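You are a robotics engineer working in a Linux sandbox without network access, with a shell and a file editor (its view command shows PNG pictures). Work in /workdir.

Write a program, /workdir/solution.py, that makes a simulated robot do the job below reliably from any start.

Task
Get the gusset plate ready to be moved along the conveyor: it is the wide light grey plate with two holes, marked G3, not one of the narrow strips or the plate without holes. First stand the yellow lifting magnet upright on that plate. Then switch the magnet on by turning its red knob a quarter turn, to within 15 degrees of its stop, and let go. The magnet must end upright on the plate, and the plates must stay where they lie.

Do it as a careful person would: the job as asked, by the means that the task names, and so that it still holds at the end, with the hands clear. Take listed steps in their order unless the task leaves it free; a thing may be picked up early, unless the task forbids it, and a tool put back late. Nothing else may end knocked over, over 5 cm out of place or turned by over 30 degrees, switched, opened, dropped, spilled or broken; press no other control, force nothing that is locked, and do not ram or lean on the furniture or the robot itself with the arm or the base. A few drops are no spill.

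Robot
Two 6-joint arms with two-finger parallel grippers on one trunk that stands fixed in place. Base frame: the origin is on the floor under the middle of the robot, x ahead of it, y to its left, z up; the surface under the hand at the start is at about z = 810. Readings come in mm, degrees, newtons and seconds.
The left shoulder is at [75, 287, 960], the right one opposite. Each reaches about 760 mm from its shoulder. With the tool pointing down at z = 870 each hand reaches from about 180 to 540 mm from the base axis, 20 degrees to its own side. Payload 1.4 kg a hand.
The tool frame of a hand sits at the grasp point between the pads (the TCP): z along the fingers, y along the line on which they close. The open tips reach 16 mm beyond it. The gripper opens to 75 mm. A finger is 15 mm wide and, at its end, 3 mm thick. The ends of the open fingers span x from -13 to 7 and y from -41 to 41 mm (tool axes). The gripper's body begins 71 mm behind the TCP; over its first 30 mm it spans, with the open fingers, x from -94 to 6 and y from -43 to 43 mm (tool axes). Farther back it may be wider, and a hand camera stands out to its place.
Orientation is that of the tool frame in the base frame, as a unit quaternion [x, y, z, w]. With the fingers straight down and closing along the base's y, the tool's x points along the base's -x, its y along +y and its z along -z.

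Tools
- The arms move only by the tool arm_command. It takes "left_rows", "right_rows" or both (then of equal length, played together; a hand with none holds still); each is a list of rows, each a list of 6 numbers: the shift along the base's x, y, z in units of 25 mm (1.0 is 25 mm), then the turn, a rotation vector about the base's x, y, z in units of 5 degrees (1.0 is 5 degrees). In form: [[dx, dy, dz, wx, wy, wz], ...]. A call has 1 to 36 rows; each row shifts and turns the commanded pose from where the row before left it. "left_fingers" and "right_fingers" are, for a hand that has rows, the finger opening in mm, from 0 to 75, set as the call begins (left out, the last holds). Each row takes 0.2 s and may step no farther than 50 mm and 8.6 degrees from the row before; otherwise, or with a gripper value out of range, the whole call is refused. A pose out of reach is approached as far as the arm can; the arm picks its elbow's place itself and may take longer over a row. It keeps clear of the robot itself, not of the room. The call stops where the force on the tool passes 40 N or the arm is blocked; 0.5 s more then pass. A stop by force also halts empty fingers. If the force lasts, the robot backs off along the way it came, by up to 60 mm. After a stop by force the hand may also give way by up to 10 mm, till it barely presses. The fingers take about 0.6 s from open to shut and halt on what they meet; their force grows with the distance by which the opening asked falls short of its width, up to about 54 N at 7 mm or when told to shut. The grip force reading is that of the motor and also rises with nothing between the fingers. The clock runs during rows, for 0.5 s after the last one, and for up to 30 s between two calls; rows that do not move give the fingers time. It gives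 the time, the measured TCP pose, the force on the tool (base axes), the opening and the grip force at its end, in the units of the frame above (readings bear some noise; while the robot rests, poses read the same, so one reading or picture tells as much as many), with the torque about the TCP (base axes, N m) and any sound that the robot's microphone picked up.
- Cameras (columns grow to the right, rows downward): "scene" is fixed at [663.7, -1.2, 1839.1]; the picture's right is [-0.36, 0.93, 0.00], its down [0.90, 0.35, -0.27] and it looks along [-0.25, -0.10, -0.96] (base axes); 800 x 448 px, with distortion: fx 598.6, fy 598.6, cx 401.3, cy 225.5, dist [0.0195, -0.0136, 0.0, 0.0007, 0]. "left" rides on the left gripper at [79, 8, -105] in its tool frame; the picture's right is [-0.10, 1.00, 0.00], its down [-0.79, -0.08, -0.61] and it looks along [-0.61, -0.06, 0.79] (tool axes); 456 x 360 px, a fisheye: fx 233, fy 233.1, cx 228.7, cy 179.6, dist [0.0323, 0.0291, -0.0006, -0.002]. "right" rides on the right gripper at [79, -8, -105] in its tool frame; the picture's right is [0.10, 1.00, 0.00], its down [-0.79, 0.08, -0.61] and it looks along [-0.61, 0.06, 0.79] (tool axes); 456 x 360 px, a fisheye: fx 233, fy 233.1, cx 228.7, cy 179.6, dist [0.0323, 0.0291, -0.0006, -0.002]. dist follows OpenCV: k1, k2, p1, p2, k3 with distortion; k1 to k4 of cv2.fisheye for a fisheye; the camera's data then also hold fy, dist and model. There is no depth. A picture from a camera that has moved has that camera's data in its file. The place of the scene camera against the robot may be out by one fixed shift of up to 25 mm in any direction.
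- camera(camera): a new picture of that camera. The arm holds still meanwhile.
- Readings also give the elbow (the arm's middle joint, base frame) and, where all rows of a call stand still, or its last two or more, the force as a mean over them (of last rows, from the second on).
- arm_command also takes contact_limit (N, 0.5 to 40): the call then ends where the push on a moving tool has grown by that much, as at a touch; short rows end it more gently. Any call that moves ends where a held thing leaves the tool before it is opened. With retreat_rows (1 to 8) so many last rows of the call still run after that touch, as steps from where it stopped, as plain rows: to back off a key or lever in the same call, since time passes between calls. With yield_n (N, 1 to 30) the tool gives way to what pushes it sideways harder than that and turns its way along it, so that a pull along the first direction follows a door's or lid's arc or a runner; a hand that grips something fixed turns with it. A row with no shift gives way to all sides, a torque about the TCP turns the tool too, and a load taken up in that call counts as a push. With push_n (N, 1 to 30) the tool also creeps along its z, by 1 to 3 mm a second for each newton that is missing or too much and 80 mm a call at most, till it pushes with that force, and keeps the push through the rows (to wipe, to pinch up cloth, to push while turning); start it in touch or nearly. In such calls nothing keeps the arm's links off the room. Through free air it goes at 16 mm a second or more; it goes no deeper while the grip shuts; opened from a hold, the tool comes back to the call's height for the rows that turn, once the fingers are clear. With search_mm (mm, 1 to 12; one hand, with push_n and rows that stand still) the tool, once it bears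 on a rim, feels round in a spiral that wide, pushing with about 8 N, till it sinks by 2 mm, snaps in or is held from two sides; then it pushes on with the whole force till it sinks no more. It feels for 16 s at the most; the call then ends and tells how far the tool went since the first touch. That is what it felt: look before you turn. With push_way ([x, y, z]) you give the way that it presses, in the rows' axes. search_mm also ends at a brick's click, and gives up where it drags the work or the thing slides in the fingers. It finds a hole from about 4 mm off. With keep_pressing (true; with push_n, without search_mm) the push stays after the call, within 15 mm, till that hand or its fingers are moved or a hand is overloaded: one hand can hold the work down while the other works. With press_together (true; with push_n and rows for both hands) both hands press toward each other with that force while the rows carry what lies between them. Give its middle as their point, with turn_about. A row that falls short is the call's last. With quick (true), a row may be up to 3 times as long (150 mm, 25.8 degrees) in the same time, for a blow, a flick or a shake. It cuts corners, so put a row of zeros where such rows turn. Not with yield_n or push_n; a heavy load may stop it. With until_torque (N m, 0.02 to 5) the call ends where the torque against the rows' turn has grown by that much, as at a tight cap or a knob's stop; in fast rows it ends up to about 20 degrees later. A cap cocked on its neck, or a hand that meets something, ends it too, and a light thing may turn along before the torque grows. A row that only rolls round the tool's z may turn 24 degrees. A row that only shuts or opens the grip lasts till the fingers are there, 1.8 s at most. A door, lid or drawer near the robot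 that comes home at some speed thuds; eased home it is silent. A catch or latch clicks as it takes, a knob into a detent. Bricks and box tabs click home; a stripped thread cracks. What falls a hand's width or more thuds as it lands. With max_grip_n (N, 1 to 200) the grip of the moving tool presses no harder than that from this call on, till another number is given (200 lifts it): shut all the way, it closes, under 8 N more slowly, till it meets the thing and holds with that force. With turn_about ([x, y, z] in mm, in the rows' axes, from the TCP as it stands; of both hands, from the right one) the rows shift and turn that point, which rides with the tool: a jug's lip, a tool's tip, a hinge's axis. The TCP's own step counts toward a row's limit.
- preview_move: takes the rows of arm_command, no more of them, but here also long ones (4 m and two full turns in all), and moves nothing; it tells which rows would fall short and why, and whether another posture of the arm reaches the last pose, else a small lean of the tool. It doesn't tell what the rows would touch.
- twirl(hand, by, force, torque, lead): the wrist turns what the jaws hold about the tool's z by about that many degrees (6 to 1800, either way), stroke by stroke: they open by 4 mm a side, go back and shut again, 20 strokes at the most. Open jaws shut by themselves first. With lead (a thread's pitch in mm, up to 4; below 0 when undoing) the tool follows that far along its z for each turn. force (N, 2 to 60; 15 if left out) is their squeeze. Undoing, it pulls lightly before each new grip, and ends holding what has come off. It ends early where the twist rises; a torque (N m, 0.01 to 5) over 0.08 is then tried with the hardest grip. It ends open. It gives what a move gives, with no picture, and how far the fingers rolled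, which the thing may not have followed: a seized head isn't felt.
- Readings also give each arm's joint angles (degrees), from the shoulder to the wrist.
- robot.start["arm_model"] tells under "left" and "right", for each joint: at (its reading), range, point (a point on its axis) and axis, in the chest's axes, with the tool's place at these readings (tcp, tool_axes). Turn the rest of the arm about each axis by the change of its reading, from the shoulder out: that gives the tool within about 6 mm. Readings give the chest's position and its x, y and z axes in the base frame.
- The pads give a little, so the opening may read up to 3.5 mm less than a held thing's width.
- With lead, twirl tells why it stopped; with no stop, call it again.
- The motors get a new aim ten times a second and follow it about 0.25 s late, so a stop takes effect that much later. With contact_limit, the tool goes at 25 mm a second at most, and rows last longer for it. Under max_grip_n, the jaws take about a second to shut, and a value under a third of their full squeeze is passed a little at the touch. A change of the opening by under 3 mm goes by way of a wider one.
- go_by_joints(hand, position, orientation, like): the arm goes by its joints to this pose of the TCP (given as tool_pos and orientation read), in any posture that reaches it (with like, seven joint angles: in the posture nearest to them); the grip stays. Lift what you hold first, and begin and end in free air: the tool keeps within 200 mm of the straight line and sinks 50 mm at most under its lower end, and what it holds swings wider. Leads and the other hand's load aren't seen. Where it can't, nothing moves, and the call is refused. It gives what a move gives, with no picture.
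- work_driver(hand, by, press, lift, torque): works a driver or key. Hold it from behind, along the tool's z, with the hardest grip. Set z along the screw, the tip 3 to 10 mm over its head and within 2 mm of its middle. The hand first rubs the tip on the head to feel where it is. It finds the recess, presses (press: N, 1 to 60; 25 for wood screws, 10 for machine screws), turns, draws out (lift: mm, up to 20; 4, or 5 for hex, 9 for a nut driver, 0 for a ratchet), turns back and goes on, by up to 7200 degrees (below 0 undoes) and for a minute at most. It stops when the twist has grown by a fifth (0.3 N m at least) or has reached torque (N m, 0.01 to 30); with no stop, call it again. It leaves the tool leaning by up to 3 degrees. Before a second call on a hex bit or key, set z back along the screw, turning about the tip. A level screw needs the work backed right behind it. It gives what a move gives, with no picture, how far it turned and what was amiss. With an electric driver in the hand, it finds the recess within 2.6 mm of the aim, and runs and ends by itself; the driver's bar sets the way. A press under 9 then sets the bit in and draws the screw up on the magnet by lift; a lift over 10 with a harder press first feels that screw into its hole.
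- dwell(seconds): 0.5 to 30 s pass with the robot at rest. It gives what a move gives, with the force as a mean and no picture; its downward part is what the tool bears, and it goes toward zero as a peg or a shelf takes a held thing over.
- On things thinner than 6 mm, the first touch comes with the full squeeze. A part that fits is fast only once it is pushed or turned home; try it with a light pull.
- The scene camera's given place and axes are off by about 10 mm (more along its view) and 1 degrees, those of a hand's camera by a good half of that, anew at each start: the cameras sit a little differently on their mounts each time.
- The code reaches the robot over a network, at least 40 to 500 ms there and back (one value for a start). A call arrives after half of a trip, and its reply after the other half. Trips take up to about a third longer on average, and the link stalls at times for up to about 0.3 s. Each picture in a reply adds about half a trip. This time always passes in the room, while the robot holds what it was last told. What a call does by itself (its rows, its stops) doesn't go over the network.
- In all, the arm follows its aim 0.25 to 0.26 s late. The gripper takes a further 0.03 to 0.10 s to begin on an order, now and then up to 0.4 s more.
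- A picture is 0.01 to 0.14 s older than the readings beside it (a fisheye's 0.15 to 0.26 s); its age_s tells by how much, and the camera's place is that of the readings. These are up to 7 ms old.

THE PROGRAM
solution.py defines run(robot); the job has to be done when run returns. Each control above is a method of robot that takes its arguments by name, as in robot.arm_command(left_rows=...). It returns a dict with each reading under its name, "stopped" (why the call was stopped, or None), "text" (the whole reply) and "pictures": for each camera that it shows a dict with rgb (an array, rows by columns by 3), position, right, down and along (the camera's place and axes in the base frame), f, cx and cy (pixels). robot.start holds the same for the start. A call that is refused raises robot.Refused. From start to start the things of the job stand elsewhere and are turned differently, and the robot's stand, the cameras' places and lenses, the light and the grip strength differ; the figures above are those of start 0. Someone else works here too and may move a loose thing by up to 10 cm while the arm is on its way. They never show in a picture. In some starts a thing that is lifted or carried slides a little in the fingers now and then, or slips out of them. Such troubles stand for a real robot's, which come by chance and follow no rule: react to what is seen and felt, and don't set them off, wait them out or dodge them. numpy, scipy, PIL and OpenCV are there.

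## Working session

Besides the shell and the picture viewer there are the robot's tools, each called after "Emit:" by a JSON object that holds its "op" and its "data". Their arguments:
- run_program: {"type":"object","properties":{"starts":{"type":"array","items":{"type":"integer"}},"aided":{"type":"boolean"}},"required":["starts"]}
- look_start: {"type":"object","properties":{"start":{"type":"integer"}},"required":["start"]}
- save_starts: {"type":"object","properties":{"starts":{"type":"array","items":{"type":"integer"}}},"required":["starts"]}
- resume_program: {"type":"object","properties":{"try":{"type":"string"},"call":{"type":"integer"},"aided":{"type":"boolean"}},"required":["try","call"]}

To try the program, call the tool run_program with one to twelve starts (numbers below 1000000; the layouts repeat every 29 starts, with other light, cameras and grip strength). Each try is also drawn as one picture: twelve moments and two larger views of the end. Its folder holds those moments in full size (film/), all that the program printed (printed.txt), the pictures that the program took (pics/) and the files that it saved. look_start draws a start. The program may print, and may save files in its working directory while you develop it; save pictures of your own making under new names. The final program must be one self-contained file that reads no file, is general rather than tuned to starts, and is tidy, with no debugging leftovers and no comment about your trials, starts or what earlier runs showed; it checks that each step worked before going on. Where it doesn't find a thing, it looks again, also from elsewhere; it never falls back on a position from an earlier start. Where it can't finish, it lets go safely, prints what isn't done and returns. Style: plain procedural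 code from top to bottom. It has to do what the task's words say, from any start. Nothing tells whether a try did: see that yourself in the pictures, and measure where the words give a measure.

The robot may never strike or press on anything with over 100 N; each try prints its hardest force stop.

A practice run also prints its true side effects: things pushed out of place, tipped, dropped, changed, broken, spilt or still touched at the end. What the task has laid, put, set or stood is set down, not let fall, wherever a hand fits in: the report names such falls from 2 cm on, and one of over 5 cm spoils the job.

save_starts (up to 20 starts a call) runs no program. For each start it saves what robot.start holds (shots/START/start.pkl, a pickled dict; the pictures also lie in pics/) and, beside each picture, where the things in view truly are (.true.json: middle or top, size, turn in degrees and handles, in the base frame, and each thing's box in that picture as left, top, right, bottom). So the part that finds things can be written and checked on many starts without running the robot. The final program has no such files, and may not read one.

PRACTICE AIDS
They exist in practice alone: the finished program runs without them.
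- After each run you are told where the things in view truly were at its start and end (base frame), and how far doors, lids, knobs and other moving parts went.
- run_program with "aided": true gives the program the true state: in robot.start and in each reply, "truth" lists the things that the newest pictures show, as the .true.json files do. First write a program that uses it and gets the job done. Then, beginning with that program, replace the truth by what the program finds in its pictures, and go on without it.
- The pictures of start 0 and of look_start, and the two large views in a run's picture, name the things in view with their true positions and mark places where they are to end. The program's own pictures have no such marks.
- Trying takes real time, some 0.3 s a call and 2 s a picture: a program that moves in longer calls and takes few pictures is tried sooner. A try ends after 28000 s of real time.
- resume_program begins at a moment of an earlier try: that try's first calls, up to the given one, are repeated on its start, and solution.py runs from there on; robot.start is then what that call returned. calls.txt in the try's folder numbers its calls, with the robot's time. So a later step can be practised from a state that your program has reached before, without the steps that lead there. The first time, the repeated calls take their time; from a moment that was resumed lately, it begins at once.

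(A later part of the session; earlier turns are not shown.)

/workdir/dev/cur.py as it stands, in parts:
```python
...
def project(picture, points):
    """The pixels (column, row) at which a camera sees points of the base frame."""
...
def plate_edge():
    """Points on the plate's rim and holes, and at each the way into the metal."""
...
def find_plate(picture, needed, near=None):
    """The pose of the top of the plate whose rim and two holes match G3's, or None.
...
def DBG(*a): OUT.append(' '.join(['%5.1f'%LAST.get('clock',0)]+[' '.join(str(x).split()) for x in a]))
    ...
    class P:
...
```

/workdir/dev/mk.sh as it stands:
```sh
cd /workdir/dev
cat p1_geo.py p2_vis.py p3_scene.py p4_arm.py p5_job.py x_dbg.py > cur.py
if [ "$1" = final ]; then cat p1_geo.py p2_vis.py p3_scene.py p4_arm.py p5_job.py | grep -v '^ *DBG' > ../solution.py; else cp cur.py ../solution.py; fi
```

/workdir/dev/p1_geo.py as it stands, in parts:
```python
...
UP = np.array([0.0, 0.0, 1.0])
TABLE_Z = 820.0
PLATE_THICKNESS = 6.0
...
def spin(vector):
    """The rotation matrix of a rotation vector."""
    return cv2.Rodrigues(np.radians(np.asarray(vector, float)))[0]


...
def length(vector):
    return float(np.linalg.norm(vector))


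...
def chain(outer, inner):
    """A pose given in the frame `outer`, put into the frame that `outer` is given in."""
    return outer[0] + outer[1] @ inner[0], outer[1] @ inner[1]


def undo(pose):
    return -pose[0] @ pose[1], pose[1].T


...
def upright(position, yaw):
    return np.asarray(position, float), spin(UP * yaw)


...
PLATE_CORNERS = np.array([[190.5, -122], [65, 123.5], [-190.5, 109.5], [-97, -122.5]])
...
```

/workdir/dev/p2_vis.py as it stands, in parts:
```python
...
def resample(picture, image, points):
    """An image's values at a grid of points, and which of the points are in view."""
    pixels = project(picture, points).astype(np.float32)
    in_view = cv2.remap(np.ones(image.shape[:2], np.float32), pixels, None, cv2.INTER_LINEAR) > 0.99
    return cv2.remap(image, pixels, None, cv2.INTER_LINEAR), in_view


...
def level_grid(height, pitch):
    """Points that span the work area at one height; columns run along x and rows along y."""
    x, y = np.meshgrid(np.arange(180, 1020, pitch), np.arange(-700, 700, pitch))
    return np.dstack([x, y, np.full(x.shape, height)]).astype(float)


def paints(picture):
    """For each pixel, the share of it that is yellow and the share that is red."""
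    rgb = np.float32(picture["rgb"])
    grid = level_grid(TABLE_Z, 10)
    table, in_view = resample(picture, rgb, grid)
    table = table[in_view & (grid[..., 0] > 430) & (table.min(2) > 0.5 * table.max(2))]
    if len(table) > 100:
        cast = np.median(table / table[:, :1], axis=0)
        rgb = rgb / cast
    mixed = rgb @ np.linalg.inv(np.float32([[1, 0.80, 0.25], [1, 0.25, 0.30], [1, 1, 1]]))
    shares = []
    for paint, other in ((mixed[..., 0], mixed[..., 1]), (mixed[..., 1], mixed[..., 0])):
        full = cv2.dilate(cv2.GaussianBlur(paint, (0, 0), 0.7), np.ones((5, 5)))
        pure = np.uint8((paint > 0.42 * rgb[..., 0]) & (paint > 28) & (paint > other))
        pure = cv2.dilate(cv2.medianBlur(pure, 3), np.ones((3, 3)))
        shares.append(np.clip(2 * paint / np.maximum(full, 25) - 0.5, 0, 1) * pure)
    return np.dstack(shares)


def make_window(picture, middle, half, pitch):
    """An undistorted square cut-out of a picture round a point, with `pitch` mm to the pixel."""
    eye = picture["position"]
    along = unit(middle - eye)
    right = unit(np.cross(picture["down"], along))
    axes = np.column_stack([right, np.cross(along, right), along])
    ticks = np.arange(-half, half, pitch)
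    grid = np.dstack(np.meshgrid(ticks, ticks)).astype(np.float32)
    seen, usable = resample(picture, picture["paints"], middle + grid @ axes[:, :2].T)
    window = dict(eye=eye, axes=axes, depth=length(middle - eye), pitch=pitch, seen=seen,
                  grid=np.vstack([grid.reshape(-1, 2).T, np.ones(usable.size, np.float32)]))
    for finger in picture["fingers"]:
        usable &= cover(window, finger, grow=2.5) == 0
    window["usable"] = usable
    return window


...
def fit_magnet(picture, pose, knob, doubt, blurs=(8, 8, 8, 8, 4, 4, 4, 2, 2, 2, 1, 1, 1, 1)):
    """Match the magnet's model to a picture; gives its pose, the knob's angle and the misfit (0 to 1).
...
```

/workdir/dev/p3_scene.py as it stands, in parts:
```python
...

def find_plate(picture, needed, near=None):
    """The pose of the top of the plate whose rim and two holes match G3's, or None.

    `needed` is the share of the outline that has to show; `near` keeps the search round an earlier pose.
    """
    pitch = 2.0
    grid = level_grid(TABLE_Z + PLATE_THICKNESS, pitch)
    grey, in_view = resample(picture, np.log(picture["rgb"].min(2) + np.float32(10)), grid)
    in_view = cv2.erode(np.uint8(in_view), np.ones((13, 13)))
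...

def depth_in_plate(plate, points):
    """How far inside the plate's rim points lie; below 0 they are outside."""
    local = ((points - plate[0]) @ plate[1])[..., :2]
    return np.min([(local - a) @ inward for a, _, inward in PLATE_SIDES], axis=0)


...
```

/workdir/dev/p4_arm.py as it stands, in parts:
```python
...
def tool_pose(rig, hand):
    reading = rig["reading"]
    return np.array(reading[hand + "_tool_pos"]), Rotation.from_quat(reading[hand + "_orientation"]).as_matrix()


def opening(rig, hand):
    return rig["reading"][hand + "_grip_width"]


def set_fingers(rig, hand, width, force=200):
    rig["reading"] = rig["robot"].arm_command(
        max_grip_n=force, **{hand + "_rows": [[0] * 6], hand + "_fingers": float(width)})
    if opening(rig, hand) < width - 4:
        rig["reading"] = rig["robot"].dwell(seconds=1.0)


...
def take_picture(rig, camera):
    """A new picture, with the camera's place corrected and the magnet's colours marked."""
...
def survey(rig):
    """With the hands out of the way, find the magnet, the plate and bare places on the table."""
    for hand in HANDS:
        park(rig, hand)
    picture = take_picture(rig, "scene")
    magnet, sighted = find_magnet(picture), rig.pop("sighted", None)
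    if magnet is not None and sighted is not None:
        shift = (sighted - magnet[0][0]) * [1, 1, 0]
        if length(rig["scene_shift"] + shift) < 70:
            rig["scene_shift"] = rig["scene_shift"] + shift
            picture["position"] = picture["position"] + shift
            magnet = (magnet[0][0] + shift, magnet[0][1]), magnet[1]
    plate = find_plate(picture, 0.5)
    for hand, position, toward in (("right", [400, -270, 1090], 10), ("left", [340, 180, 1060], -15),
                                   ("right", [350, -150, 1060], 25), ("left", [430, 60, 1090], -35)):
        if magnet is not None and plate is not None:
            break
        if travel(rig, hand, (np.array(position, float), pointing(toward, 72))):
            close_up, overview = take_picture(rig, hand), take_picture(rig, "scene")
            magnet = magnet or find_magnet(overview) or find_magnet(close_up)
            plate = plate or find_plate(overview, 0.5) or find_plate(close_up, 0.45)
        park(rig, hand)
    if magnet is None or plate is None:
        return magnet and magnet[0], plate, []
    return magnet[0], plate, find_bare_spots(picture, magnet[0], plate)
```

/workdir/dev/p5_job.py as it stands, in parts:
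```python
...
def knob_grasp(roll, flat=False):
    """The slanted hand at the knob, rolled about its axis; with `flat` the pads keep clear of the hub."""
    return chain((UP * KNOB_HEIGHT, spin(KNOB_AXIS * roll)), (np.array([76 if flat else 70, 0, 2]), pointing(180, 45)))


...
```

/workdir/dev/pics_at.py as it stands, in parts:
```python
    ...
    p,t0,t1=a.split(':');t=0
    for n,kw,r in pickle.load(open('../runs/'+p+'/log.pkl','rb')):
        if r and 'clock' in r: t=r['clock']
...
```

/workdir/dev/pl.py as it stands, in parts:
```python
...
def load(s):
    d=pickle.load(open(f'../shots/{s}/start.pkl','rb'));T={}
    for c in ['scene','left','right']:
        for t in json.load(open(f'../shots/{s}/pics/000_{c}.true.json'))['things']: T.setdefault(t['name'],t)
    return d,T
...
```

View /workdir/dev/c.png

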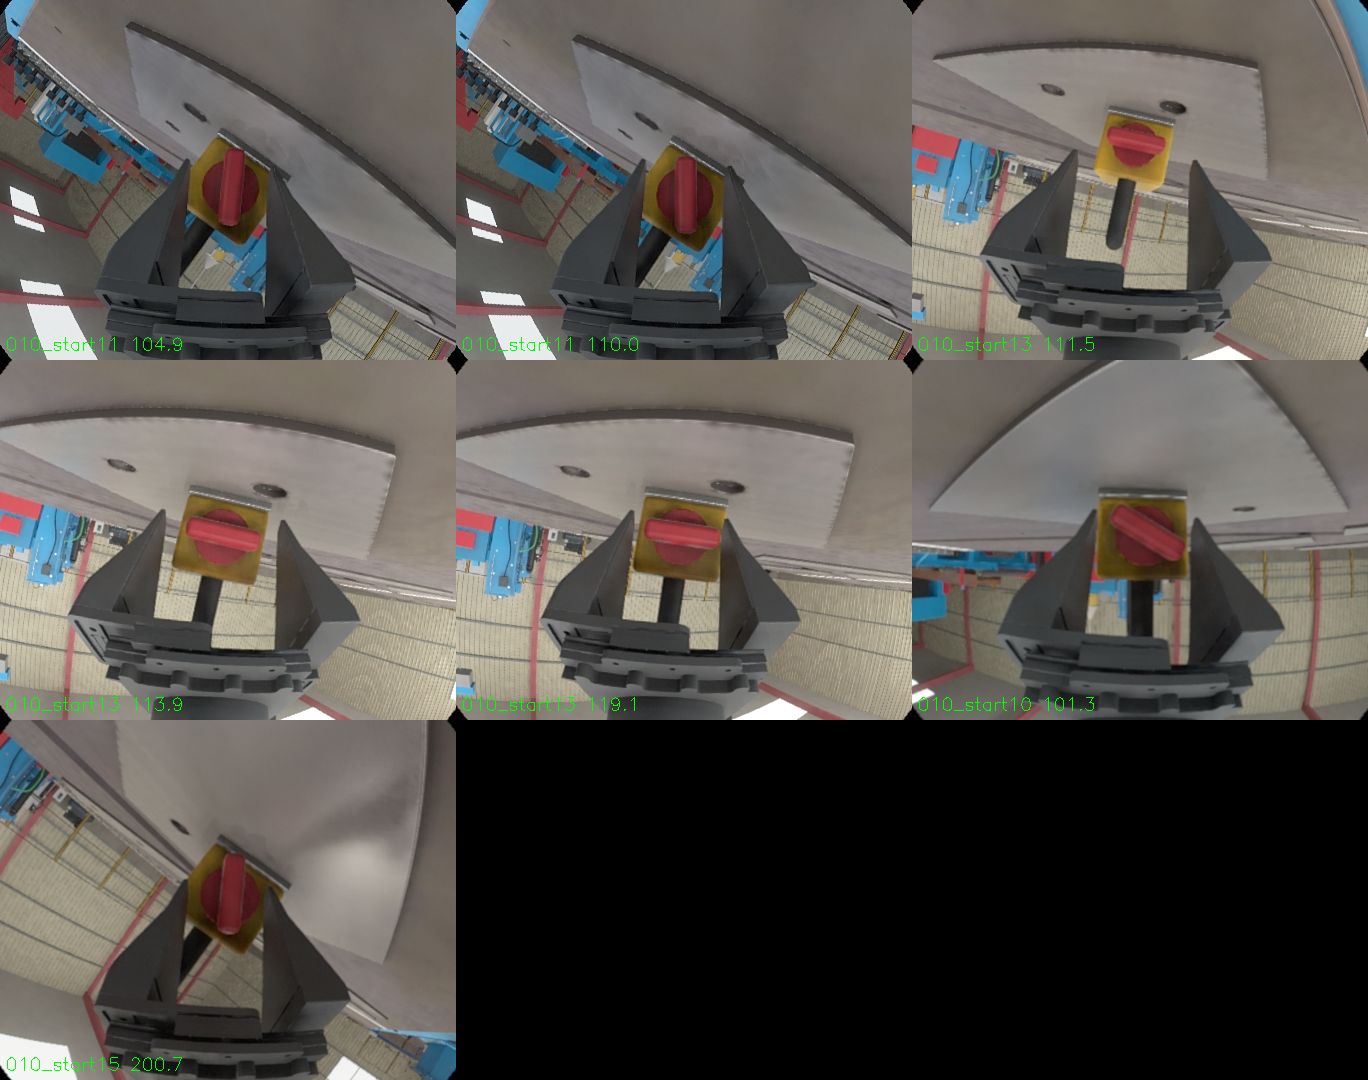

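View /workdir/dev/d.png

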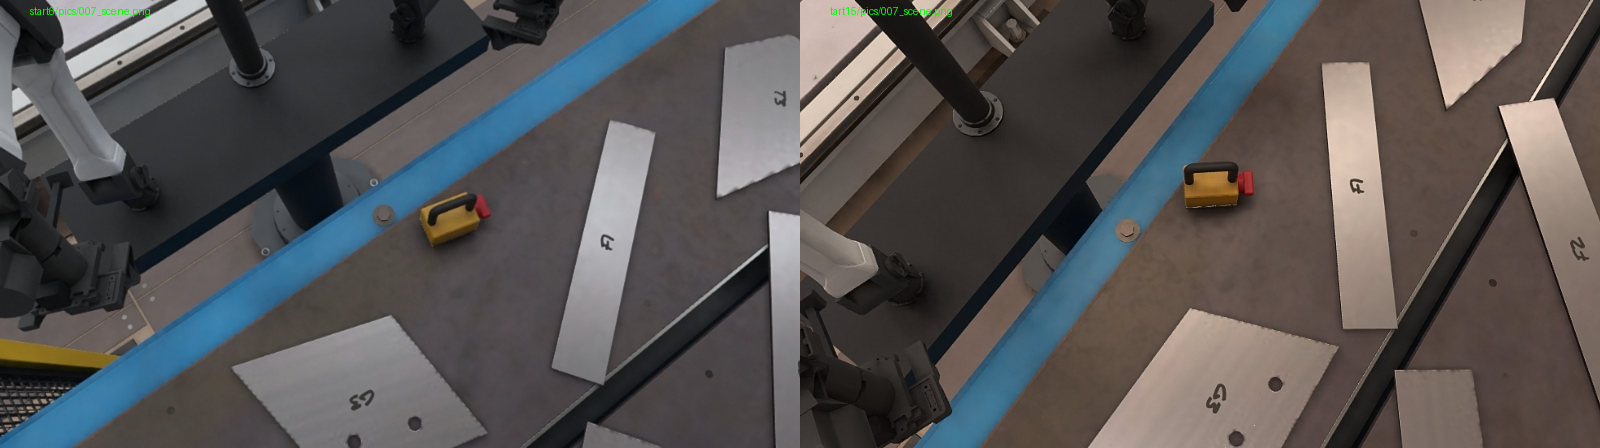

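```bash
cd /workdir/dev && python - <<'E'
from pl import *
pts=plate_edge()[0]
for s in sorted(range(40),key=lambda s:(s%29,s)):
    d,T=load(s);p=d['pictures']['scene'];pic=dict(p,fingers=[])
    OUT.clear();P=find_plate(pic,.3);px=project(pic,P[0]+np.c_[pts,0*pts[:,0]]@P[1].T);H,W=p['rgb'].shape[:2]
    print(s,p['position'],p['right'],round(p['f']),'in view %.2f'%np.mean((px[:,0]>6)&(px[:,0]<W-6)&(px[:,1]>6)&(px[:,1]<H-6)),project(pic,P[0]),OUT[0][6:22])
E
```

```text
0 [ 663.7   -1.2 1839.1] [-0.4  0.9  0. ] 599 in view 1.00 [238. 252.] plate score 0.96
29 [ 384.3   18.  2221.5] [-1.  -0.2  0. ] 597 in view 1.00 [347.8 101.3] plate score 0.95
1 [ 193.8 -152.2 1762.2] [ 0.7 -0.7  0. ] 599 in view 1.00 [559.7 255.9] plate score 0.81
30 [ 459.6 -125.4 1789.3] [1.  0.3 0. ] 599 in view 0.73 [478.3 380.4] plate score 0.66
2 [ 801.6 -232.8 1767.3] [0.4 0.9 0. ] 487 in view 1.00 [342.2 335. ] plate score 0.95
31 [ 553.2 -246.5 1796.3] [1.  0.2 0. ] 461 in view 1.00 [432.8 309.3] plate score 0.94
3 [ 304.2 -155.1 1754.6] [ 0.7 -0.7  0. ] 484 in view 1.00 [523.9 286.5] plate score 0.67
32 [ 397.6   46.2 1777.1] [-0.2 -1.   0. ] 599 in view 1.00 [518.8 124.7] plate score 0.82
4 [ 631.6 -255.9 1788.8] [0.5 0.9 0. ] 432 in view 0.89 [373.4 354.9] plate score 0.84
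33 [ 274.9 -155.5 1845.3] [ 0.9 -0.3  0. ] 599 in view 1.00 [564.  280.5] plate score 0.87
5 [ 673.7  147.2 1746.2] [-0.4  0.9  0. ] 520 in view 1.00 [281.  260.2] plate score 0.95
34 [ 520.2 -128.1 1775.3] [0.9 0.4 0. ] 532 in view 0.75 [430.4 382. ] plate score 0.69
6 [ 612.3 -144.9 1794.4] [0.6 0.8 0. ] 542 in view 0.72 [356.7 401.6] plate score 0.51
35 [ 849.5 -303.2 2070.1] [0.5 0.8 0. ] 599 in view 1.00 [380.  352.1] plate score 0.81
7 [  98.3 -120.3 1868.4] [ 0.2 -1.   0. ] 599 in view 1.00 [531.5 149.4] plate score 0.95
36 [ 178.1  -24.1 1878.9] [-0.5 -0.9  0. ] 398 in view 1.00 [422.7 114.4] plate score 0.95
8 [ 320.7 -102.8 1838.4] [ 0.9 -0.4  0. ] 599 in view 1.00 [559.6 259.4] plate score 0.80
37 [ 216.1  -19.7 1822.5] [ 0.3 -1.   0. ] 582 in view 1.00 [546.2 133.2] plate score 0.81
9 [ 626.6   30.5 2222.8] [-0.2  1.   0. ] 599 in view 1.00 [273.1 237.3] plate score 0.86
38 [ 695.5   29.  1847. ] [-0.1  1.   0. ] 522 in view 1.00 [254.1 280.3] plate score 0.85
10 [ 249.6 -149.3 2180.2] [ 0.5 -0.9  0. ] 599 in view 1.00 [508.7 225.9] plate score 0.91
39 [ 794.8 -284.9 1800.9] [0.5 0.9 0. ] 535 in view 0.91 [365.1 375.8] plate score 0.84
11 [ 555.5 -247.8 1836.7] [0.9 0.5 0. ] 458 in view 0.86 [404.9 362.7] plate score 0.67
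12 [ 641.7 -137.3 1820.5] [0.9 0.5 0. ] 483 in view 0.92 [387.1 355.4] plate score 0.84
13 [ 285.8 -179.  1857.2] [ 0.9 -0.5  0. ] 417 in view 1.00 [520.8 281. ] plate score 0.77
14 [ 152.2  -59.4 1803.3] [ 0.5 -0.9  0. ] 599 in view 1.00 [582.8 229.2] plate score 0.72
15 [ 538.  -153.6 1737.3] [0.8 0.6 0. ] 536 in view 0.67 [415.  402.1] plate score 0.57
16 [ 583.  -424.8 2164.8] [1.  0.2 0. ] 589 in view 1.00 [459.6 327.8] plate score 0.94
17 [ 288.  -220.4 1798.9] [ 0.7 -0.7  0. ] 599 in view 1.00 [584.2 226.1] plate score 0.93
18 [ 749.    -4.4 1844.7] [-0.  1.  0.] 490 in view 1.00 [274.6 281. ] plate score 0.84
19 [ 563.2   89.5 1754.2] [-0.5  0.8  0. ] 551 in view 1.00 [255.6 253.5] plate score 0.94
20 [ 699.9  228.9 1743.6] [-0.8  0.6  0. ] 470 in view 1.00 [277.9 208.8] plate score 0.96
21 [ 567.1 -279.9 1786.1] [1.  0.2 0. ] 448 in view 1.00 [413.7 320. ] plate score 0.81
22 [ 347.4  -28.  1827.3] [-0.3 -1.   0. ] 599 in view 1.00 [492.7 120.6] plate score 0.93
23 [ 298.4   45.3 2168.7] [-0.5 -0.9  0. ] 599 in view 1.00 [460.2 135.1] plate score 0.80
24 [ 721.3   69.5 1803.7] [-0.3  1.   0. ] 554 in view 1.00 [230.8 294.7] plate score 0.95
25 [ 728.6  145.5 1917.9] [-0.5  0.8  0. ] 524 in view 1.00 [291.9 207.5] plate score 0.96
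26 [ 485.1 -134.6 1869.2] [1.  0.3 0. ] 599 in view 0.81 [462.2 385.8] plate score 0.74
27 [ 460.3  306.8 1776.7] [-1.   0.2  0. ] 445 in view 1.00 [333.4 157.8] plate score 0.89
28 [ 792.8  -92.7 1800.1] [0.1 1.  0. ] 484 in view 1.00 [328.4 301.4] plate score 0.79
```

```bash
cd /workdir/dev && python - <<'E'
s=open('p3_scene.py').read()
a=s.index('def find_plate(');b=s.index('def depth_in_plate(')
s=s[:a]+'''def find_plate(picture):
    """The pose of the top of the plate whose rim and two holes match G3's, or None.

    Outline that shows counts for a match, outline that is in view but missing counts against it.
    """
    pitch = 2.0
    grid = level_grid(TABLE_Z + PLATE_THICKNESS, pitch)
    grey, in_view = resample(picture, np.log(picture["rgb"].min(2) + np.float32(10)), grid)
    in_view = cv2.erode(np.uint8(in_view), np.ones((13, 13)))
    points, inward = plate_edge()

    def edges(blur):
        slope = np.dstack(np.gradient(cv2.GaussianBlur(grey, (0, 0), blur))[::-1])
        strength = np.sqrt(np.square(slope).sum(2) + (0.05 / blur) ** 2)
        return np.float32(slope * (in_view / strength)[..., None])

    def match(state, against=0.0):
        turned = spin(UP * state[2])[:2, :2].T
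        cells = ((state[:2] + points @ turned * (1 + state[3] / 100) - grid[0, 0, :2]) / pitch).T[::-1]
        slope = np.column_stack([map_coordinates(fine[..., i], cells, order=1) for i in (0, 1)])
        shown = (slope * (inward @ turned)).sum(1) - against * map_coordinates(in_view, cells, order=0)
        return shown.mean() - (state[3] / 30) ** 2

    coarse, fine = np.pad(edges(2.5)[::2, ::2], ((58, 58), (58, 58), (0, 0))), edges(1.2)
    guesses = []
    for yaw in np.arange(0, 360, 3):
        turned = spin(UP * yaw)[:2, :2].T
        pattern = np.zeros((117, 117, 2), np.float32)
        cells = np.rint(points @ turned / (2 * pitch)).astype(int) + 58
        np.add.at(pattern, (cells[:, 1], cells[:, 0]), inward @ turned)
        _, score, _, (column, row) = cv2.minMaxLoc(cv2.matchTemplate(coarse, pattern, cv2.TM_CCORR))
        guesses.append((score, *grid[2 * row, 2 * column, :2], yaw, 0.0))
    fits = []
    for guess in np.array(sorted(guesses)[-10:])[:, 1:]:
        simplex = np.vstack([guess, guess + np.diag([3, 3, 1, 1])])
        fit = minimize(lambda state: -match(state), guess, method="Nelder-Mead",
                       options=dict(initial_simplex=simplex, xatol=0.2, fatol=2e-3))
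        fits.append((match(fit.x, against=0.33), *fit.x[:3]))
    merit, x, y, yaw = max(fits)
    DBG('plate score %.2f'%merit,np.array([x,y,yaw]))
    return upright([x, y, grid[0, 0, 2]], yaw) if merit > 0.22 else None


'''+s[b:]
open('p3_scene.py','w').write(s)
s=open('p4_arm.py').read()
s=s.replace("find_plate(picture, 0.5)","find_plate(picture)").replace("find_plate(overview, 0.5) or find_plate(close_up, 0.45)","find_plate(overview) or find_plate(close_up)")
s=s.replace('''    if opening(rig, hand) < width - 4:
''','''    unfinished = opening(rig, hand) < width - 4 if width else rig["reading"][hand + "_grasp_force"] < 10
    if unfinished:
''')
open('p4_arm.py','w').write(s)
s=open('p5_job.py').read()
s=s.replace("76 if flat else 70","80 if flat else 73")
open('p5_job.py','w').write(s)
E
sh mk.sh
cat > t_crop.py <<'E'
from pl import *
import glob,pickle
from multiprocessing import Pool
def one(p):
    cv2.setNumThreads(1)
    L=pickle.load(open(p+'/log.pkl','rb'))
    pic=next(dict(r['pictures']['scene'],fingers=[]) for n,kw,r in L if n=='camera' and kw['camera']=='scene')
    def fp(q):
        OUT.clear();find_plate(q);w=OUT[0].replace('[',' ').replace(']',' ').split();return float(w[3]),np.array([float(w[4]),float(w[5]),826])
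    m,c=fp(pic);u,v=project(pic,c).astype(int);o=[p[8:],m]
    for g in (30,):
        for x0,x1,y0,y1 in ((0,800,0,v+g),(0,800,max(v-g,0),448),(0,u+g,0,448),(u-g,800,0,448)):
            q=dict(pic,rgb=np.ascontiguousarray(pic['rgb'][y0:y1,x0:x1]),cx=pic['cx']-x0,cy=pic['cy']-y0);m2,c2=fp(q);o.append('%.2f/%.0f'%(m2,length(c2-c)))
    P=find_plate(pic);im=pic['rgb'].copy();poly=np.int32(project(pic,P[0]+np.c_[PLATE_CORNERS*1.1,np.zeros(4)]@P[1].T));mask=np.zeros(im.shape[:2],np.uint8);cv2.fillConvexPoly(mask,poly,1)
    o.append('decoy %.2f'%fp(dict(pic,rgb=cv2.inpaint(im,mask,3,cv2.INPAINT_TELEA)))[0])
    h=next(dict(r['pictures']['right'],fingers=[]) for n,kw,r in L if n=='camera' and kw['camera']=='right');m2,c2=fp(h);o.append('hand %.2f/%.0f'%(m2,length(c2-c)))
    return o
for o in Pool(4).map(one,sorted(glob.glob('../runs/009_*')+glob.glob('../runs/010_*'))): print(*o)
E
OMP_NUM_THREADS=1 python t_crop.py
cat > t_fit.py <<'E'
from pl import *
import glob,pickle,sys,cur
from multiprocessing import Pool
src=open('p2_vis.py').read();a=src.index('def paints');b=src.index('def make_window')
V=[]
for t,f in ((28,25),(18,16),(12,12)):
    g=dict(vars(cur));exec(src[a:b].replace('paint > 28','paint > %d'%t).replace('full, 25','full, %d'%f),g);V.append(g['paints'])
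def one(p):
    cv2.setNumThreads(1)
    L=pickle.load(open(p+'/log.pkl','rb'));o=[];r=L[0][2]
    for n,kw,x in L[1:]:
        if n in('arm_command','dwell'): r=x
        if n=='camera': c=x
        if n=='fit' and kw['e']>.04:
            class R:
                def camera(s,camera): return c
            h=kw['hand'];pic=take_picture({'robot':R(),'reading':r,h:dict(mount=kw['mount'])},h);res=[]
            for f in V:
                pic['paints']=f(pic);M,k,e=fit_magnet(pic,kw['pose'],kw['knob'],[10,10,10,2,2,3,20]);res.append('%.3f %.0f %s'%(e,k,chain(undo(M),tool_pose(dict(reading=r),h))[0]))
            o.append((p[8:],r['clock'],*res))
    return o
for o in Pool(4).map(one,sorted(glob.glob('../runs/009_*')+glob.glob('../runs/010_*'))):
    for x in o: print(*x,sep=' | ')
E
OMP_NUM_THREADS=1 python t_fit.py
```

```text
009_start1 0.6 0.39/0 0.34/0 0.35/1 0.38/0 decoy -0.00 hand 0.25/40
009_start12 0.55 0.34/0 0.34/2 0.33/2 0.32/2 decoy -0.01 hand 0.27/3
009_start16 0.61 0.39/1 0.38/0 0.34/2 0.40/0 decoy -0.02 hand 0.29/12
009_start17 0.6 0.38/0 0.32/2 0.35/2 0.34/1 decoy -0.01 hand 0.13/121
009_start2 0.62 0.35/0 0.40/1 0.39/1 0.33/3 decoy 0.14 hand 0.25/23
009_start20 0.63 0.36/1 0.44/0 0.42/1 0.42/1 decoy 0.10 hand 0.27/18
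009_start4 0.55 0.42/1 0.29/2 0.34/2 0.37/2 decoy -0.02 hand 0.17/58
009_start5 0.63 0.38/2 0.35/2 0.32/2 0.40/1 decoy 0.11 hand 0.46/25
010_start10 0.58 0.37/1 0.35/1 0.38/0 0.33/0 decoy 0.11 hand 0.26/22
010_start11 0.53 0.34/1 0.32/0 0.31/1 0.32/2 decoy 0.01 hand 0.42/23
010_start13 0.62 0.34/2 0.42/1 0.37/1 0.42/1 decoy -0.02 hand 0.35/3
010_start14 0.58 0.36/1 0.30/2 0.34/1 0.31/1 decoy -0.00 hand 0.12/275
010_start15 0.4 0.35/0 0.14/1 -0.05/232 0.27/0 decoy -0.03 hand 0.12/79
010_start18 0.63 0.41/1 0.42/0 0.42/1 0.36/1 decoy -0.02 hand 0.34/45
010_start19 0.61 0.34/1 0.36/0 0.38/1 0.32/2 decoy 0.01 hand 0.11/323
010_start4 0.55 0.42/1 0.29/2 0.34/2 0.37/2 decoy -0.02 hand 0.17/58
010_start6 0.41 0.33/1 0.18/2 0.21/2 0.24/1 decoy -0.04 hand 0.11/49
010_start7 0.62 0.33/1 0.41/1 0.34/1 0.41/0 decoy 0.01 hand 0.45/29
010_start8 0.61 0.39/1 0.33/1 0.35/0 0.39/1 decoy 0.07 hand 0.12/157
010_start9 0.63 0.39/2 0.43/1 0.36/0 0.43/0 decoy -0.00 hand 0.34/52
009_start1 | 73.4 | 0.041 31 [70.9  2.5 35.9] | 0.017 31 [70.9  2.5 35.9] | 0.019 31 [70.9  2.5 35.9]
009_start1 | 79.8 | 0.045 61 [70.4  0.8 34.1] | 0.026 61 [70.4  0.9 34.1] | 0.018 60 [70.6  1.  34.2]
009_start17 | 83.2 | 0.055 0 [67.  -5.5 35.1] | 0.014 0 [67.4 -5.4 35.3] | 0.013 0 [67.5 -5.4 35.3]
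010_start10 | 88.5 | 0.046 0 [102.2  -8.2  65. ] | 0.047 0 [102.2  -8.2  65. ] | 0.047 0 [102.2  -8.2  65. ]
010_start10 | 98.5 | 0.053 30 [66.6  0.1 34.4] | 0.028 30 [67.3  0.2 34.9] | 0.028 30 [67.3  0.2 34.9]
010_start10 | 101.3 | 0.070 33 [69.8  0.6 35.3] | 0.019 31 [70.   0.7 35.7] | 0.018 31 [70.   0.7 35.8]
010_start10 | 107.5 | 0.045 59 [69.4  0.5 36.4] | 0.039 59 [69.4  0.6 36.4] | 0.039 59 [69.4  0.7 36.4]
010_start10 | 122.5 | 0.065 90 [72.6 -0.2 34.5] | 0.013 90 [72.   0.1 34.5] | 0.013 90 [72.   0.1 34.5]
010_start11 | 74.5 | 0.053 -0 [103.2  -5.9  69.1] | 0.053 -0 [103.2  -5.9  69.1] | 0.053 -0 [103.2  -5.9  69.1]
010_start11 | 102.7 | 0.071 62 [78.1 -1.9 31.7] | 0.022 62 [78.6 -2.2 31.9] | 0.021 62 [78.7 -2.3 31.9]
010_start11 | 104.9 | 0.074 63 [76.6  1.2 33.5] | 0.032 62 [76.3  1.1 33.6] | 0.020 62 [76.4  0.9 33.7]
010_start11 | 110.0 | 0.054 58 [76.8  2.5 28.7] | 0.018 58 [77.9  2.7 29.1] | 0.016 58 [78.   2.5 29.2]
010_start11 | 118.6 | 0.068 58 [77.1  2.7 33.5] | 0.021 58 [77.5  2.6 33.8] | 0.016 58 [77.8  2.4 34. ]
010_start11 | 120.9 | 0.053 58 [75.7 -3.4 39.7] | 0.048 58 [75.7 -3.4 39.8] | 0.048 58 [75.7 -3.4 39.8]
010_start11 | 125.1 | 0.068 58 [77.2  1.9 30.6] | 0.022 58 [77.6  1.7 30.9] | 0.015 59 [78.   1.6 31. ]
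010_start11 | 128.0 | 0.058 58 [74.6 -1.6 37.9] | 0.032 57 [74.8 -1.7 38.2] | 0.032 58 [74.8 -1.8 38.2]
010_start11 | 134.6 | 0.039 89 [78.9  0.3 28.3] | 0.020 90 [78.9 -0.1 28.6] | 0.018 90 [78.8 -0.1 28.7]
010_start14 | 151.5 | 0.055 69 [79.4  1.1 30.2] | 0.016 69 [78.6  1.2 29.9] | 0.012 69 [78.4  1.2 29.8]
010_start14 | 166.7 | 0.072 91 [74.9 -4.  35.9] | 0.029 91 [73.8 -3.2 36. ] | 0.014 90 [73.9 -2.9 36.3]
010_start15 | 200.7 | 0.072 58 [66.4 -1.7 39.3] | 0.028 59 [66.7 -1.8 39.3] | 0.016 59 [67.  -1.7 39.4]
010_start15 | 203.0 | 0.057 59 [75.6 -1.5 32.3] | 0.021 59 [76.4 -2.1 32.4] | 0.015 59 [76.3 -2.1 32.4]
010_start15 | 210.3 | 0.048 88 [77.5 -4.1 33.6] | 0.012 89 [77.3 -4.1 33.6] | 0.008 89 [77.  -4.  33.4]
010_start4 | 151.1 | 0.041 0 [67.5 -1.8 35.8] | 0.041 0 [67.4 -1.8 35.8] | 0.041 0 [67.4 -1.8 35.8]
```

```bash
cd /workdir/dev; cat mk.sh; wc -l p*.py x_dbg.py; cat p1_geo.py p2_vis.py
```

```text
cd /workdir/dev
cat p1_geo.py p2_vis.py p3_scene.py p4_arm.py p5_job.py x_dbg.py > cur.py
if [ "$1" = final ]; then cat p1_geo.py p2_vis.py p3_scene.py p4_arm.py p5_job.py | grep -v '^ *DBG' > ../solution.py; else cp cur.py ../solution.py; fi
  113 p1_geo.py
  152 p2_vis.py
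  106 p3_scene.py
  207 p4_arm.py
  269 p5_job.py
   10 pics_at.py
   26 pl.py
   32 x_dbg.py
  915 total
"""Stand the lifting magnet on the gusset plate G3 and switch it on.

Lengths are in mm and angles in degrees. A pose is a pair (position, 3 x 3 axes).
The magnet's own frame has its origin in the middle of its foot, x toward the knob and z up.
"""
import contextlib
import itertools

import cv2
import numpy as np
from scipy.ndimage import map_coordinates
from scipy.optimize import minimize
from scipy.spatial.transform import Rotation

UP = np.array([0.0, 0.0, 1.0])
TABLE_Z = 820.0
PLATE_THICKNESS = 6.0
OPEN = 75.0
HANDLE = np.array([0.0, 0.0, 115.0])
KNOB_HEIGHT = 33.0
KNOB_AXIS = np.array([-1.0, 0.0, 0.0])


# Geometry

def spin(vector):
    """The rotation matrix of a rotation vector."""
    return cv2.Rodrigues(np.radians(np.asarray(vector, float)))[0]


def spin_between(before, after):
    return Rotation.from_matrix(after @ before.T).as_rotvec(degrees=True)


def heading(angle):
    return spin(UP * angle)[:, 0]


def azimuth(vector):
    return np.degrees(np.arctan2(vector[1], vector[0]))


def wrap(angle):
    return (angle + 180.0) % 360.0 - 180.0


def length(vector):
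    return float(np.linalg.norm(vector))


def unit(vector):
    return vector / length(vector)


def chain(outer, inner):
    """A pose given in the frame `outer`, put into the frame that `outer` is given in."""
    return outer[0] + outer[1] @ inner[0], outer[1] @ inner[1]


def undo(pose):
    return -pose[0] @ pose[1], pose[1].T


def raised(pose, height):
    return pose[0] + UP * height, pose[1]


def backed(pose, distance):
    return pose[0] - pose[1][:, 2] * distance, pose[1]


def upright(position, yaw):
    return np.asarray(position, float), spin(UP * yaw)


def yaw_of(pose):
    return azimuth(pose[1][:, 0])


def tilt_of(pose):
    return np.degrees(np.arccos(np.clip(pose[1][2, 2], -1, 1)))


def pointing(toward, dip):
    """Tool axes with level jaws and the fingers `dip` degrees below the heading `toward`."""
    return spin(UP * toward) @ spin([0, 90 + dip, 0])


def block(low, high, bevel):
    """The corners of a box with bevelled edges."""
    middle, half = np.add(high, low) / 2, np.subtract(high, low) / 2
    signs = np.array(list(itertools.product((-1, 1), repeat=3)))
    return np.vstack([middle + signs * (half - bevel * (1 - keep)) for keep in np.eye(3)])


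RING = [(np.cos(a), np.sin(a)) for a in np.arange(16) * np.pi / 8]
BODY = block([-46, -30.4, 5.2], [46, 30.4, 61], 3.8)
HUB = np.array([[x, 18.1 * c, KNOB_HEIGHT + 18.1 * s] for x in (46, 57) for c, s in RING])
WING = block([57, -22.2, -5.7], [74.7, 22.2, 5.7], 2.7)
BOW = [np.array([[x + 8 * c, 8 * s, z] for z in (61, 108) for c, s in RING]) for x in (-36, 36)]
BOW.append(np.array([[x * (1 - 0.15 * s), 7.5 * c, HANDLE[2] + 7.5 * s] for x in (-37, 37) for c, s in RING]))
FINGER_EDGE = np.array([[6, 47.8, -22], [6, 41.7, 2], [5.5, 40.1, 16],
                        [5.5, 38.2, 16], [-5.7, 37.6, 16.4], [-23, 37.6, -5.4]])
FINGER_ROOT = np.array([[6, 37.6, -71], [6, 68, -71], [-80, 37.6, -71], [-80, 68, -71]])
MIRROR = np.array([1, -1, 1])
FOOT = np.array([[-46, -30, 0], [46, -30, 0], [46, 30, 0], [-46, 30, 0]])
PLATE_CORNERS = np.array([[190.5, -122], [65, 123.5], [-190.5, 109.5], [-97, -122.5]])
PLATE_SIDES = [(a, b, unit(np.array([a[1] - b[1], b[0] - a[0]])))
               for a, b in zip(PLATE_CORNERS, np.roll(PLATE_CORNERS, -1, 0))]
PLATE_HOLES = np.array([[-82.5, 61], [22.7, 57]])
HOLE_RADIUS = 14.0


# Pictures

def project(picture, points):
    """The pixels (column, row) at which a camera sees points of the base frame."""
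    rays = np.asarray(points, float) - picture["position"]
    x, y, z = rays @ picture["right"], rays @ picture["down"], rays @ picture["along"]
    k = picture["dist"]
    if picture["model"] == "fisheye":
        radius = np.hypot(x, y) + 1e-9
        t = np.arctan2(radius, z)
        scale = t * (1 + k[0] * t ** 2 + k[1] * t ** 4 + k[2] * t ** 6 + k[3] * t ** 8) / radius
        u, v = x * scale, y * scale
    else:
        x, y = x / z, y / z
        r2 = np.minimum(x * x + y * y, 2.0)
        scale = 1 + k[0] * r2 + k[1] * r2 ** 2 + k[4] * r2 ** 3
        u = x * scale + 2 * k[2] * x * y + k[3] * (r2 + 2 * x * x)
        v = y * scale + k[2] * (r2 + 2 * y * y) + 2 * k[3] * x * y
    return np.stack([picture["cx"] + picture["f"] * u, picture["cy"] + picture["fy"] * v], -1)


def resample(picture, image, points):
    """An image's values at a grid of points, and which of the points are in view."""
    pixels = project(picture, points).astype(np.float32)
    in_view = cv2.remap(np.ones(image.shape[:2], np.float32), pixels, None, cv2.INTER_LINEAR) > 0.99
    return cv2.remap(image, pixels, None, cv2.INTER_LINEAR), in_view


def find_mount(picture, tool):
    """How far a hand camera sits off its given place (tool axes), from its open fingers' outline."""
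    grey = cv2.GaussianBlur(np.log(picture["rgb"][..., 0] + np.float32(10)), (0, 0), 0.9)
    slope = np.array(np.gradient(grey))
    slope /= np.hypot(*slope) + 0.08
    pieces = list(zip(FINGER_EDGE, FINGER_EDGE[1:], (16, 10, 4, 8, 18)))
    points = np.vstack([np.linspace(a, b, n) for a, b, n in pieces])
    tangents = np.vstack([np.tile(unit(b - a), (n, 1)) for a, b, n in pieces])
    points = tool[0] + np.vstack([points, points * MIRROR]) @ tool[1].T
    tangents = np.vstack([-tangents, tangents * MIRROR]) @ tool[1].T
    tangents = project(picture, points + tangents) - project(picture, points)
    tangents /= np.linalg.norm(tangents, axis=1, keepdims=True)

    def match(shifts):
        pixels = project(picture, points - np.atleast_2d(shifts)[:, None])
        down, right = (map_coordinates(s, [pixels[..., 1], pixels[..., 0]], order=1) for s in slope)
        return (right * tangents[:, 1] - down * tangents[:, 0]).mean(1)

    axes = np.array([picture["right"], picture["down"], picture["along"]])
    shifts = np.mgrid[-15:15.1:1.25, -15:15.1:1.25, -24:24.1:3].reshape(3, -1).T @ axes
    first = shifts[match(shifts).argmax()]
    best = minimize(lambda shift: -match(shift)[0], first, method="Nelder-Mead",
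                    options=dict(initial_simplex=np.vstack([first, first + axes]), xatol=0.05, fatol=1e-3))
    return best.x @ tool[1], -best.fun


def level_grid(height, pitch):
    """Points that span the work area at one height; columns run along x and rows along y."""
    x, y = np.meshgrid(np.arange(180, 1020, pitch), np.arange(-700, 700, pitch))
    return np.dstack([x, y, np.full(x.shape, height)]).astype(float)


def paints(picture):
    """For each pixel, the share of it that is yellow and the share that is red."""
    rgb = np.float32(picture["rgb"])
    grid = level_grid(TABLE_Z, 10)
    table, in_view = resample(picture, rgb, grid)
    table = table[in_view & (grid[..., 0] > 430) & (table.min(2) > 0.5 * table.max(2))]
    if len(table) > 100:
        cast = np.median(table / table[:, :1], axis=0)
        rgb = rgb / cast
    mixed = rgb @ np.linalg.inv(np.float32([[1, 0.80, 0.25], [1, 0.25, 0.30], [1, 1, 1]]))
    shares = []
    for paint, other in ((mixed[..., 0], mixed[..., 1]), (mixed[..., 1], mixed[..., 0])):
        full = cv2.dilate(cv2.GaussianBlur(paint, (0, 0), 0.7), np.ones((5, 5)))
        pure = np.uint8((paint > 0.42 * rgb[..., 0]) & (paint > 28) & (paint > other))
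        pure = cv2.dilate(cv2.medianBlur(pure, 3), np.ones((3, 3)))
        shares.append(np.clip(2 * paint / np.maximum(full, 25) - 0.5, 0, 1) * pure)
    return np.dstack(shares)


def make_window(picture, middle, half, pitch):
    """An undistorted square cut-out of a picture round a point, with `pitch` mm to the pixel."""
    eye = picture["position"]
    along = unit(middle - eye)
    right = unit(np.cross(picture["down"], along))
    axes = np.column_stack([right, np.cross(along, right), along])
    ticks = np.arange(-half, half, pitch)
    grid = np.dstack(np.meshgrid(ticks, ticks)).astype(np.float32)
    seen, usable = resample(picture, picture["paints"], middle + grid @ axes[:, :2].T)
    window = dict(eye=eye, axes=axes, depth=length(middle - eye), pitch=pitch, seen=seen,
                  grid=np.vstack([grid.reshape(-1, 2).T, np.ones(usable.size, np.float32)]))
    for finger in picture["fingers"]:
        usable &= cover(window, finger, grow=2.5) == 0
    window["usable"] = usable
    return window


def cover(window, corners, grow=0.0):
    """The share of each pixel of a window that a convex solid covers."""
    local = (corners - window["eye"]) @ window["axes"]
    hull = cv2.convexHull(np.float32(local[:, :2] / np.maximum(local[:, 2:], 5) * window["depth"]))[:, 0]
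    edges = np.roll(hull, -1, 0) - hull
    normals = np.column_stack([edges[:, 1], -edges[:, 0]]) / (np.linalg.norm(edges, axis=1)[:, None] + 1e-9)
    outside = (np.column_stack([normals, -(normals * hull).sum(1)]) @ window["grid"]).max(0) - grow
    return np.clip(0.5 - outside / (1.3 * window["pitch"]), 0, 1).reshape(window["seen"].shape[:2])


def draw_magnet(window, pose, knob):
    """The yellow and the red that a window would show of the magnet."""
    wing = WING @ spin(KNOB_AXIS * knob).T + UP * KNOB_HEIGHT
    yellow, hub, wing, *bow = (cover(window, pose[0] + part @ pose[1].T) for part in [BODY, HUB, wing] + BOW)
    red, bow = np.maximum(hub, wing), np.max(bow, 0)
    eye = (window["eye"] - pose[0]) @ pose[1]
    if eye[0] > BODY[:, 0].max():
        yellow = yellow * (1 - red)
    else:
        red = red * (1 - yellow) * (1 - bow)
    if eye[2] > BODY[:, 2].max():
        yellow = yellow * (1 - bow)
    return np.dstack([yellow, red])


def fit_magnet(picture, pose, knob, doubt, blurs=(8, 8, 8, 8, 4, 4, 4, 2, 2, 2, 1, 1, 1, 1)):
    """Match the magnet's model to a picture; gives its pose, the knob's angle and the misfit (0 to 1).

    `doubt` tells how far the guess may be off: three shifts, three turns and the knob.
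    """
    pivot = pose[0] + pose[1][:, 2] * KNOB_HEIGHT
    window = make_window(picture, pivot, 100, 1.25)
    stiffness = np.diag(2.0 / np.square(doubt))

    def varied(change):
        axes = spin(change[3:6]) @ pose[1]
        return (pivot + change[:3] - axes[:, 2] * KNOB_HEIGHT, axes), (knob + change[6] + 45) % 180 - 45

    def mismatch(change, blur):
        drawn = draw_magnet(window, *varied(change))
        return cv2.GaussianBlur((drawn - window["seen"]) * weight, (0, 0), blur).ravel()

    change = np.zeros(7)
    for blur in blurs:
        drawn = draw_magnet(window, *varied(change))
        near = cv2.dilate(drawn.max(2), np.ones((6 * blur + 5,) * 2)) > 0
        weight = (near & window["usable"])[..., None]
        rest = mismatch(change, blur)
        slopes = np.array([(mismatch(change + 0.4 * step, blur) - rest) / 0.4 for step in np.eye(7)])
        step = np.linalg.solve(slopes @ slopes.T + stiffness, slopes @ rest + stiffness @ change)
        change -= step * min(1.0, 20 / (np.abs(step).max() + 1e-9))
    area = (drawn * weight).sum()
    misfit = np.square(mismatch(change, 1)).sum() / area if area > 400 else 1.0
    return *varied(change), float(min(misfit, 1.0))
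```

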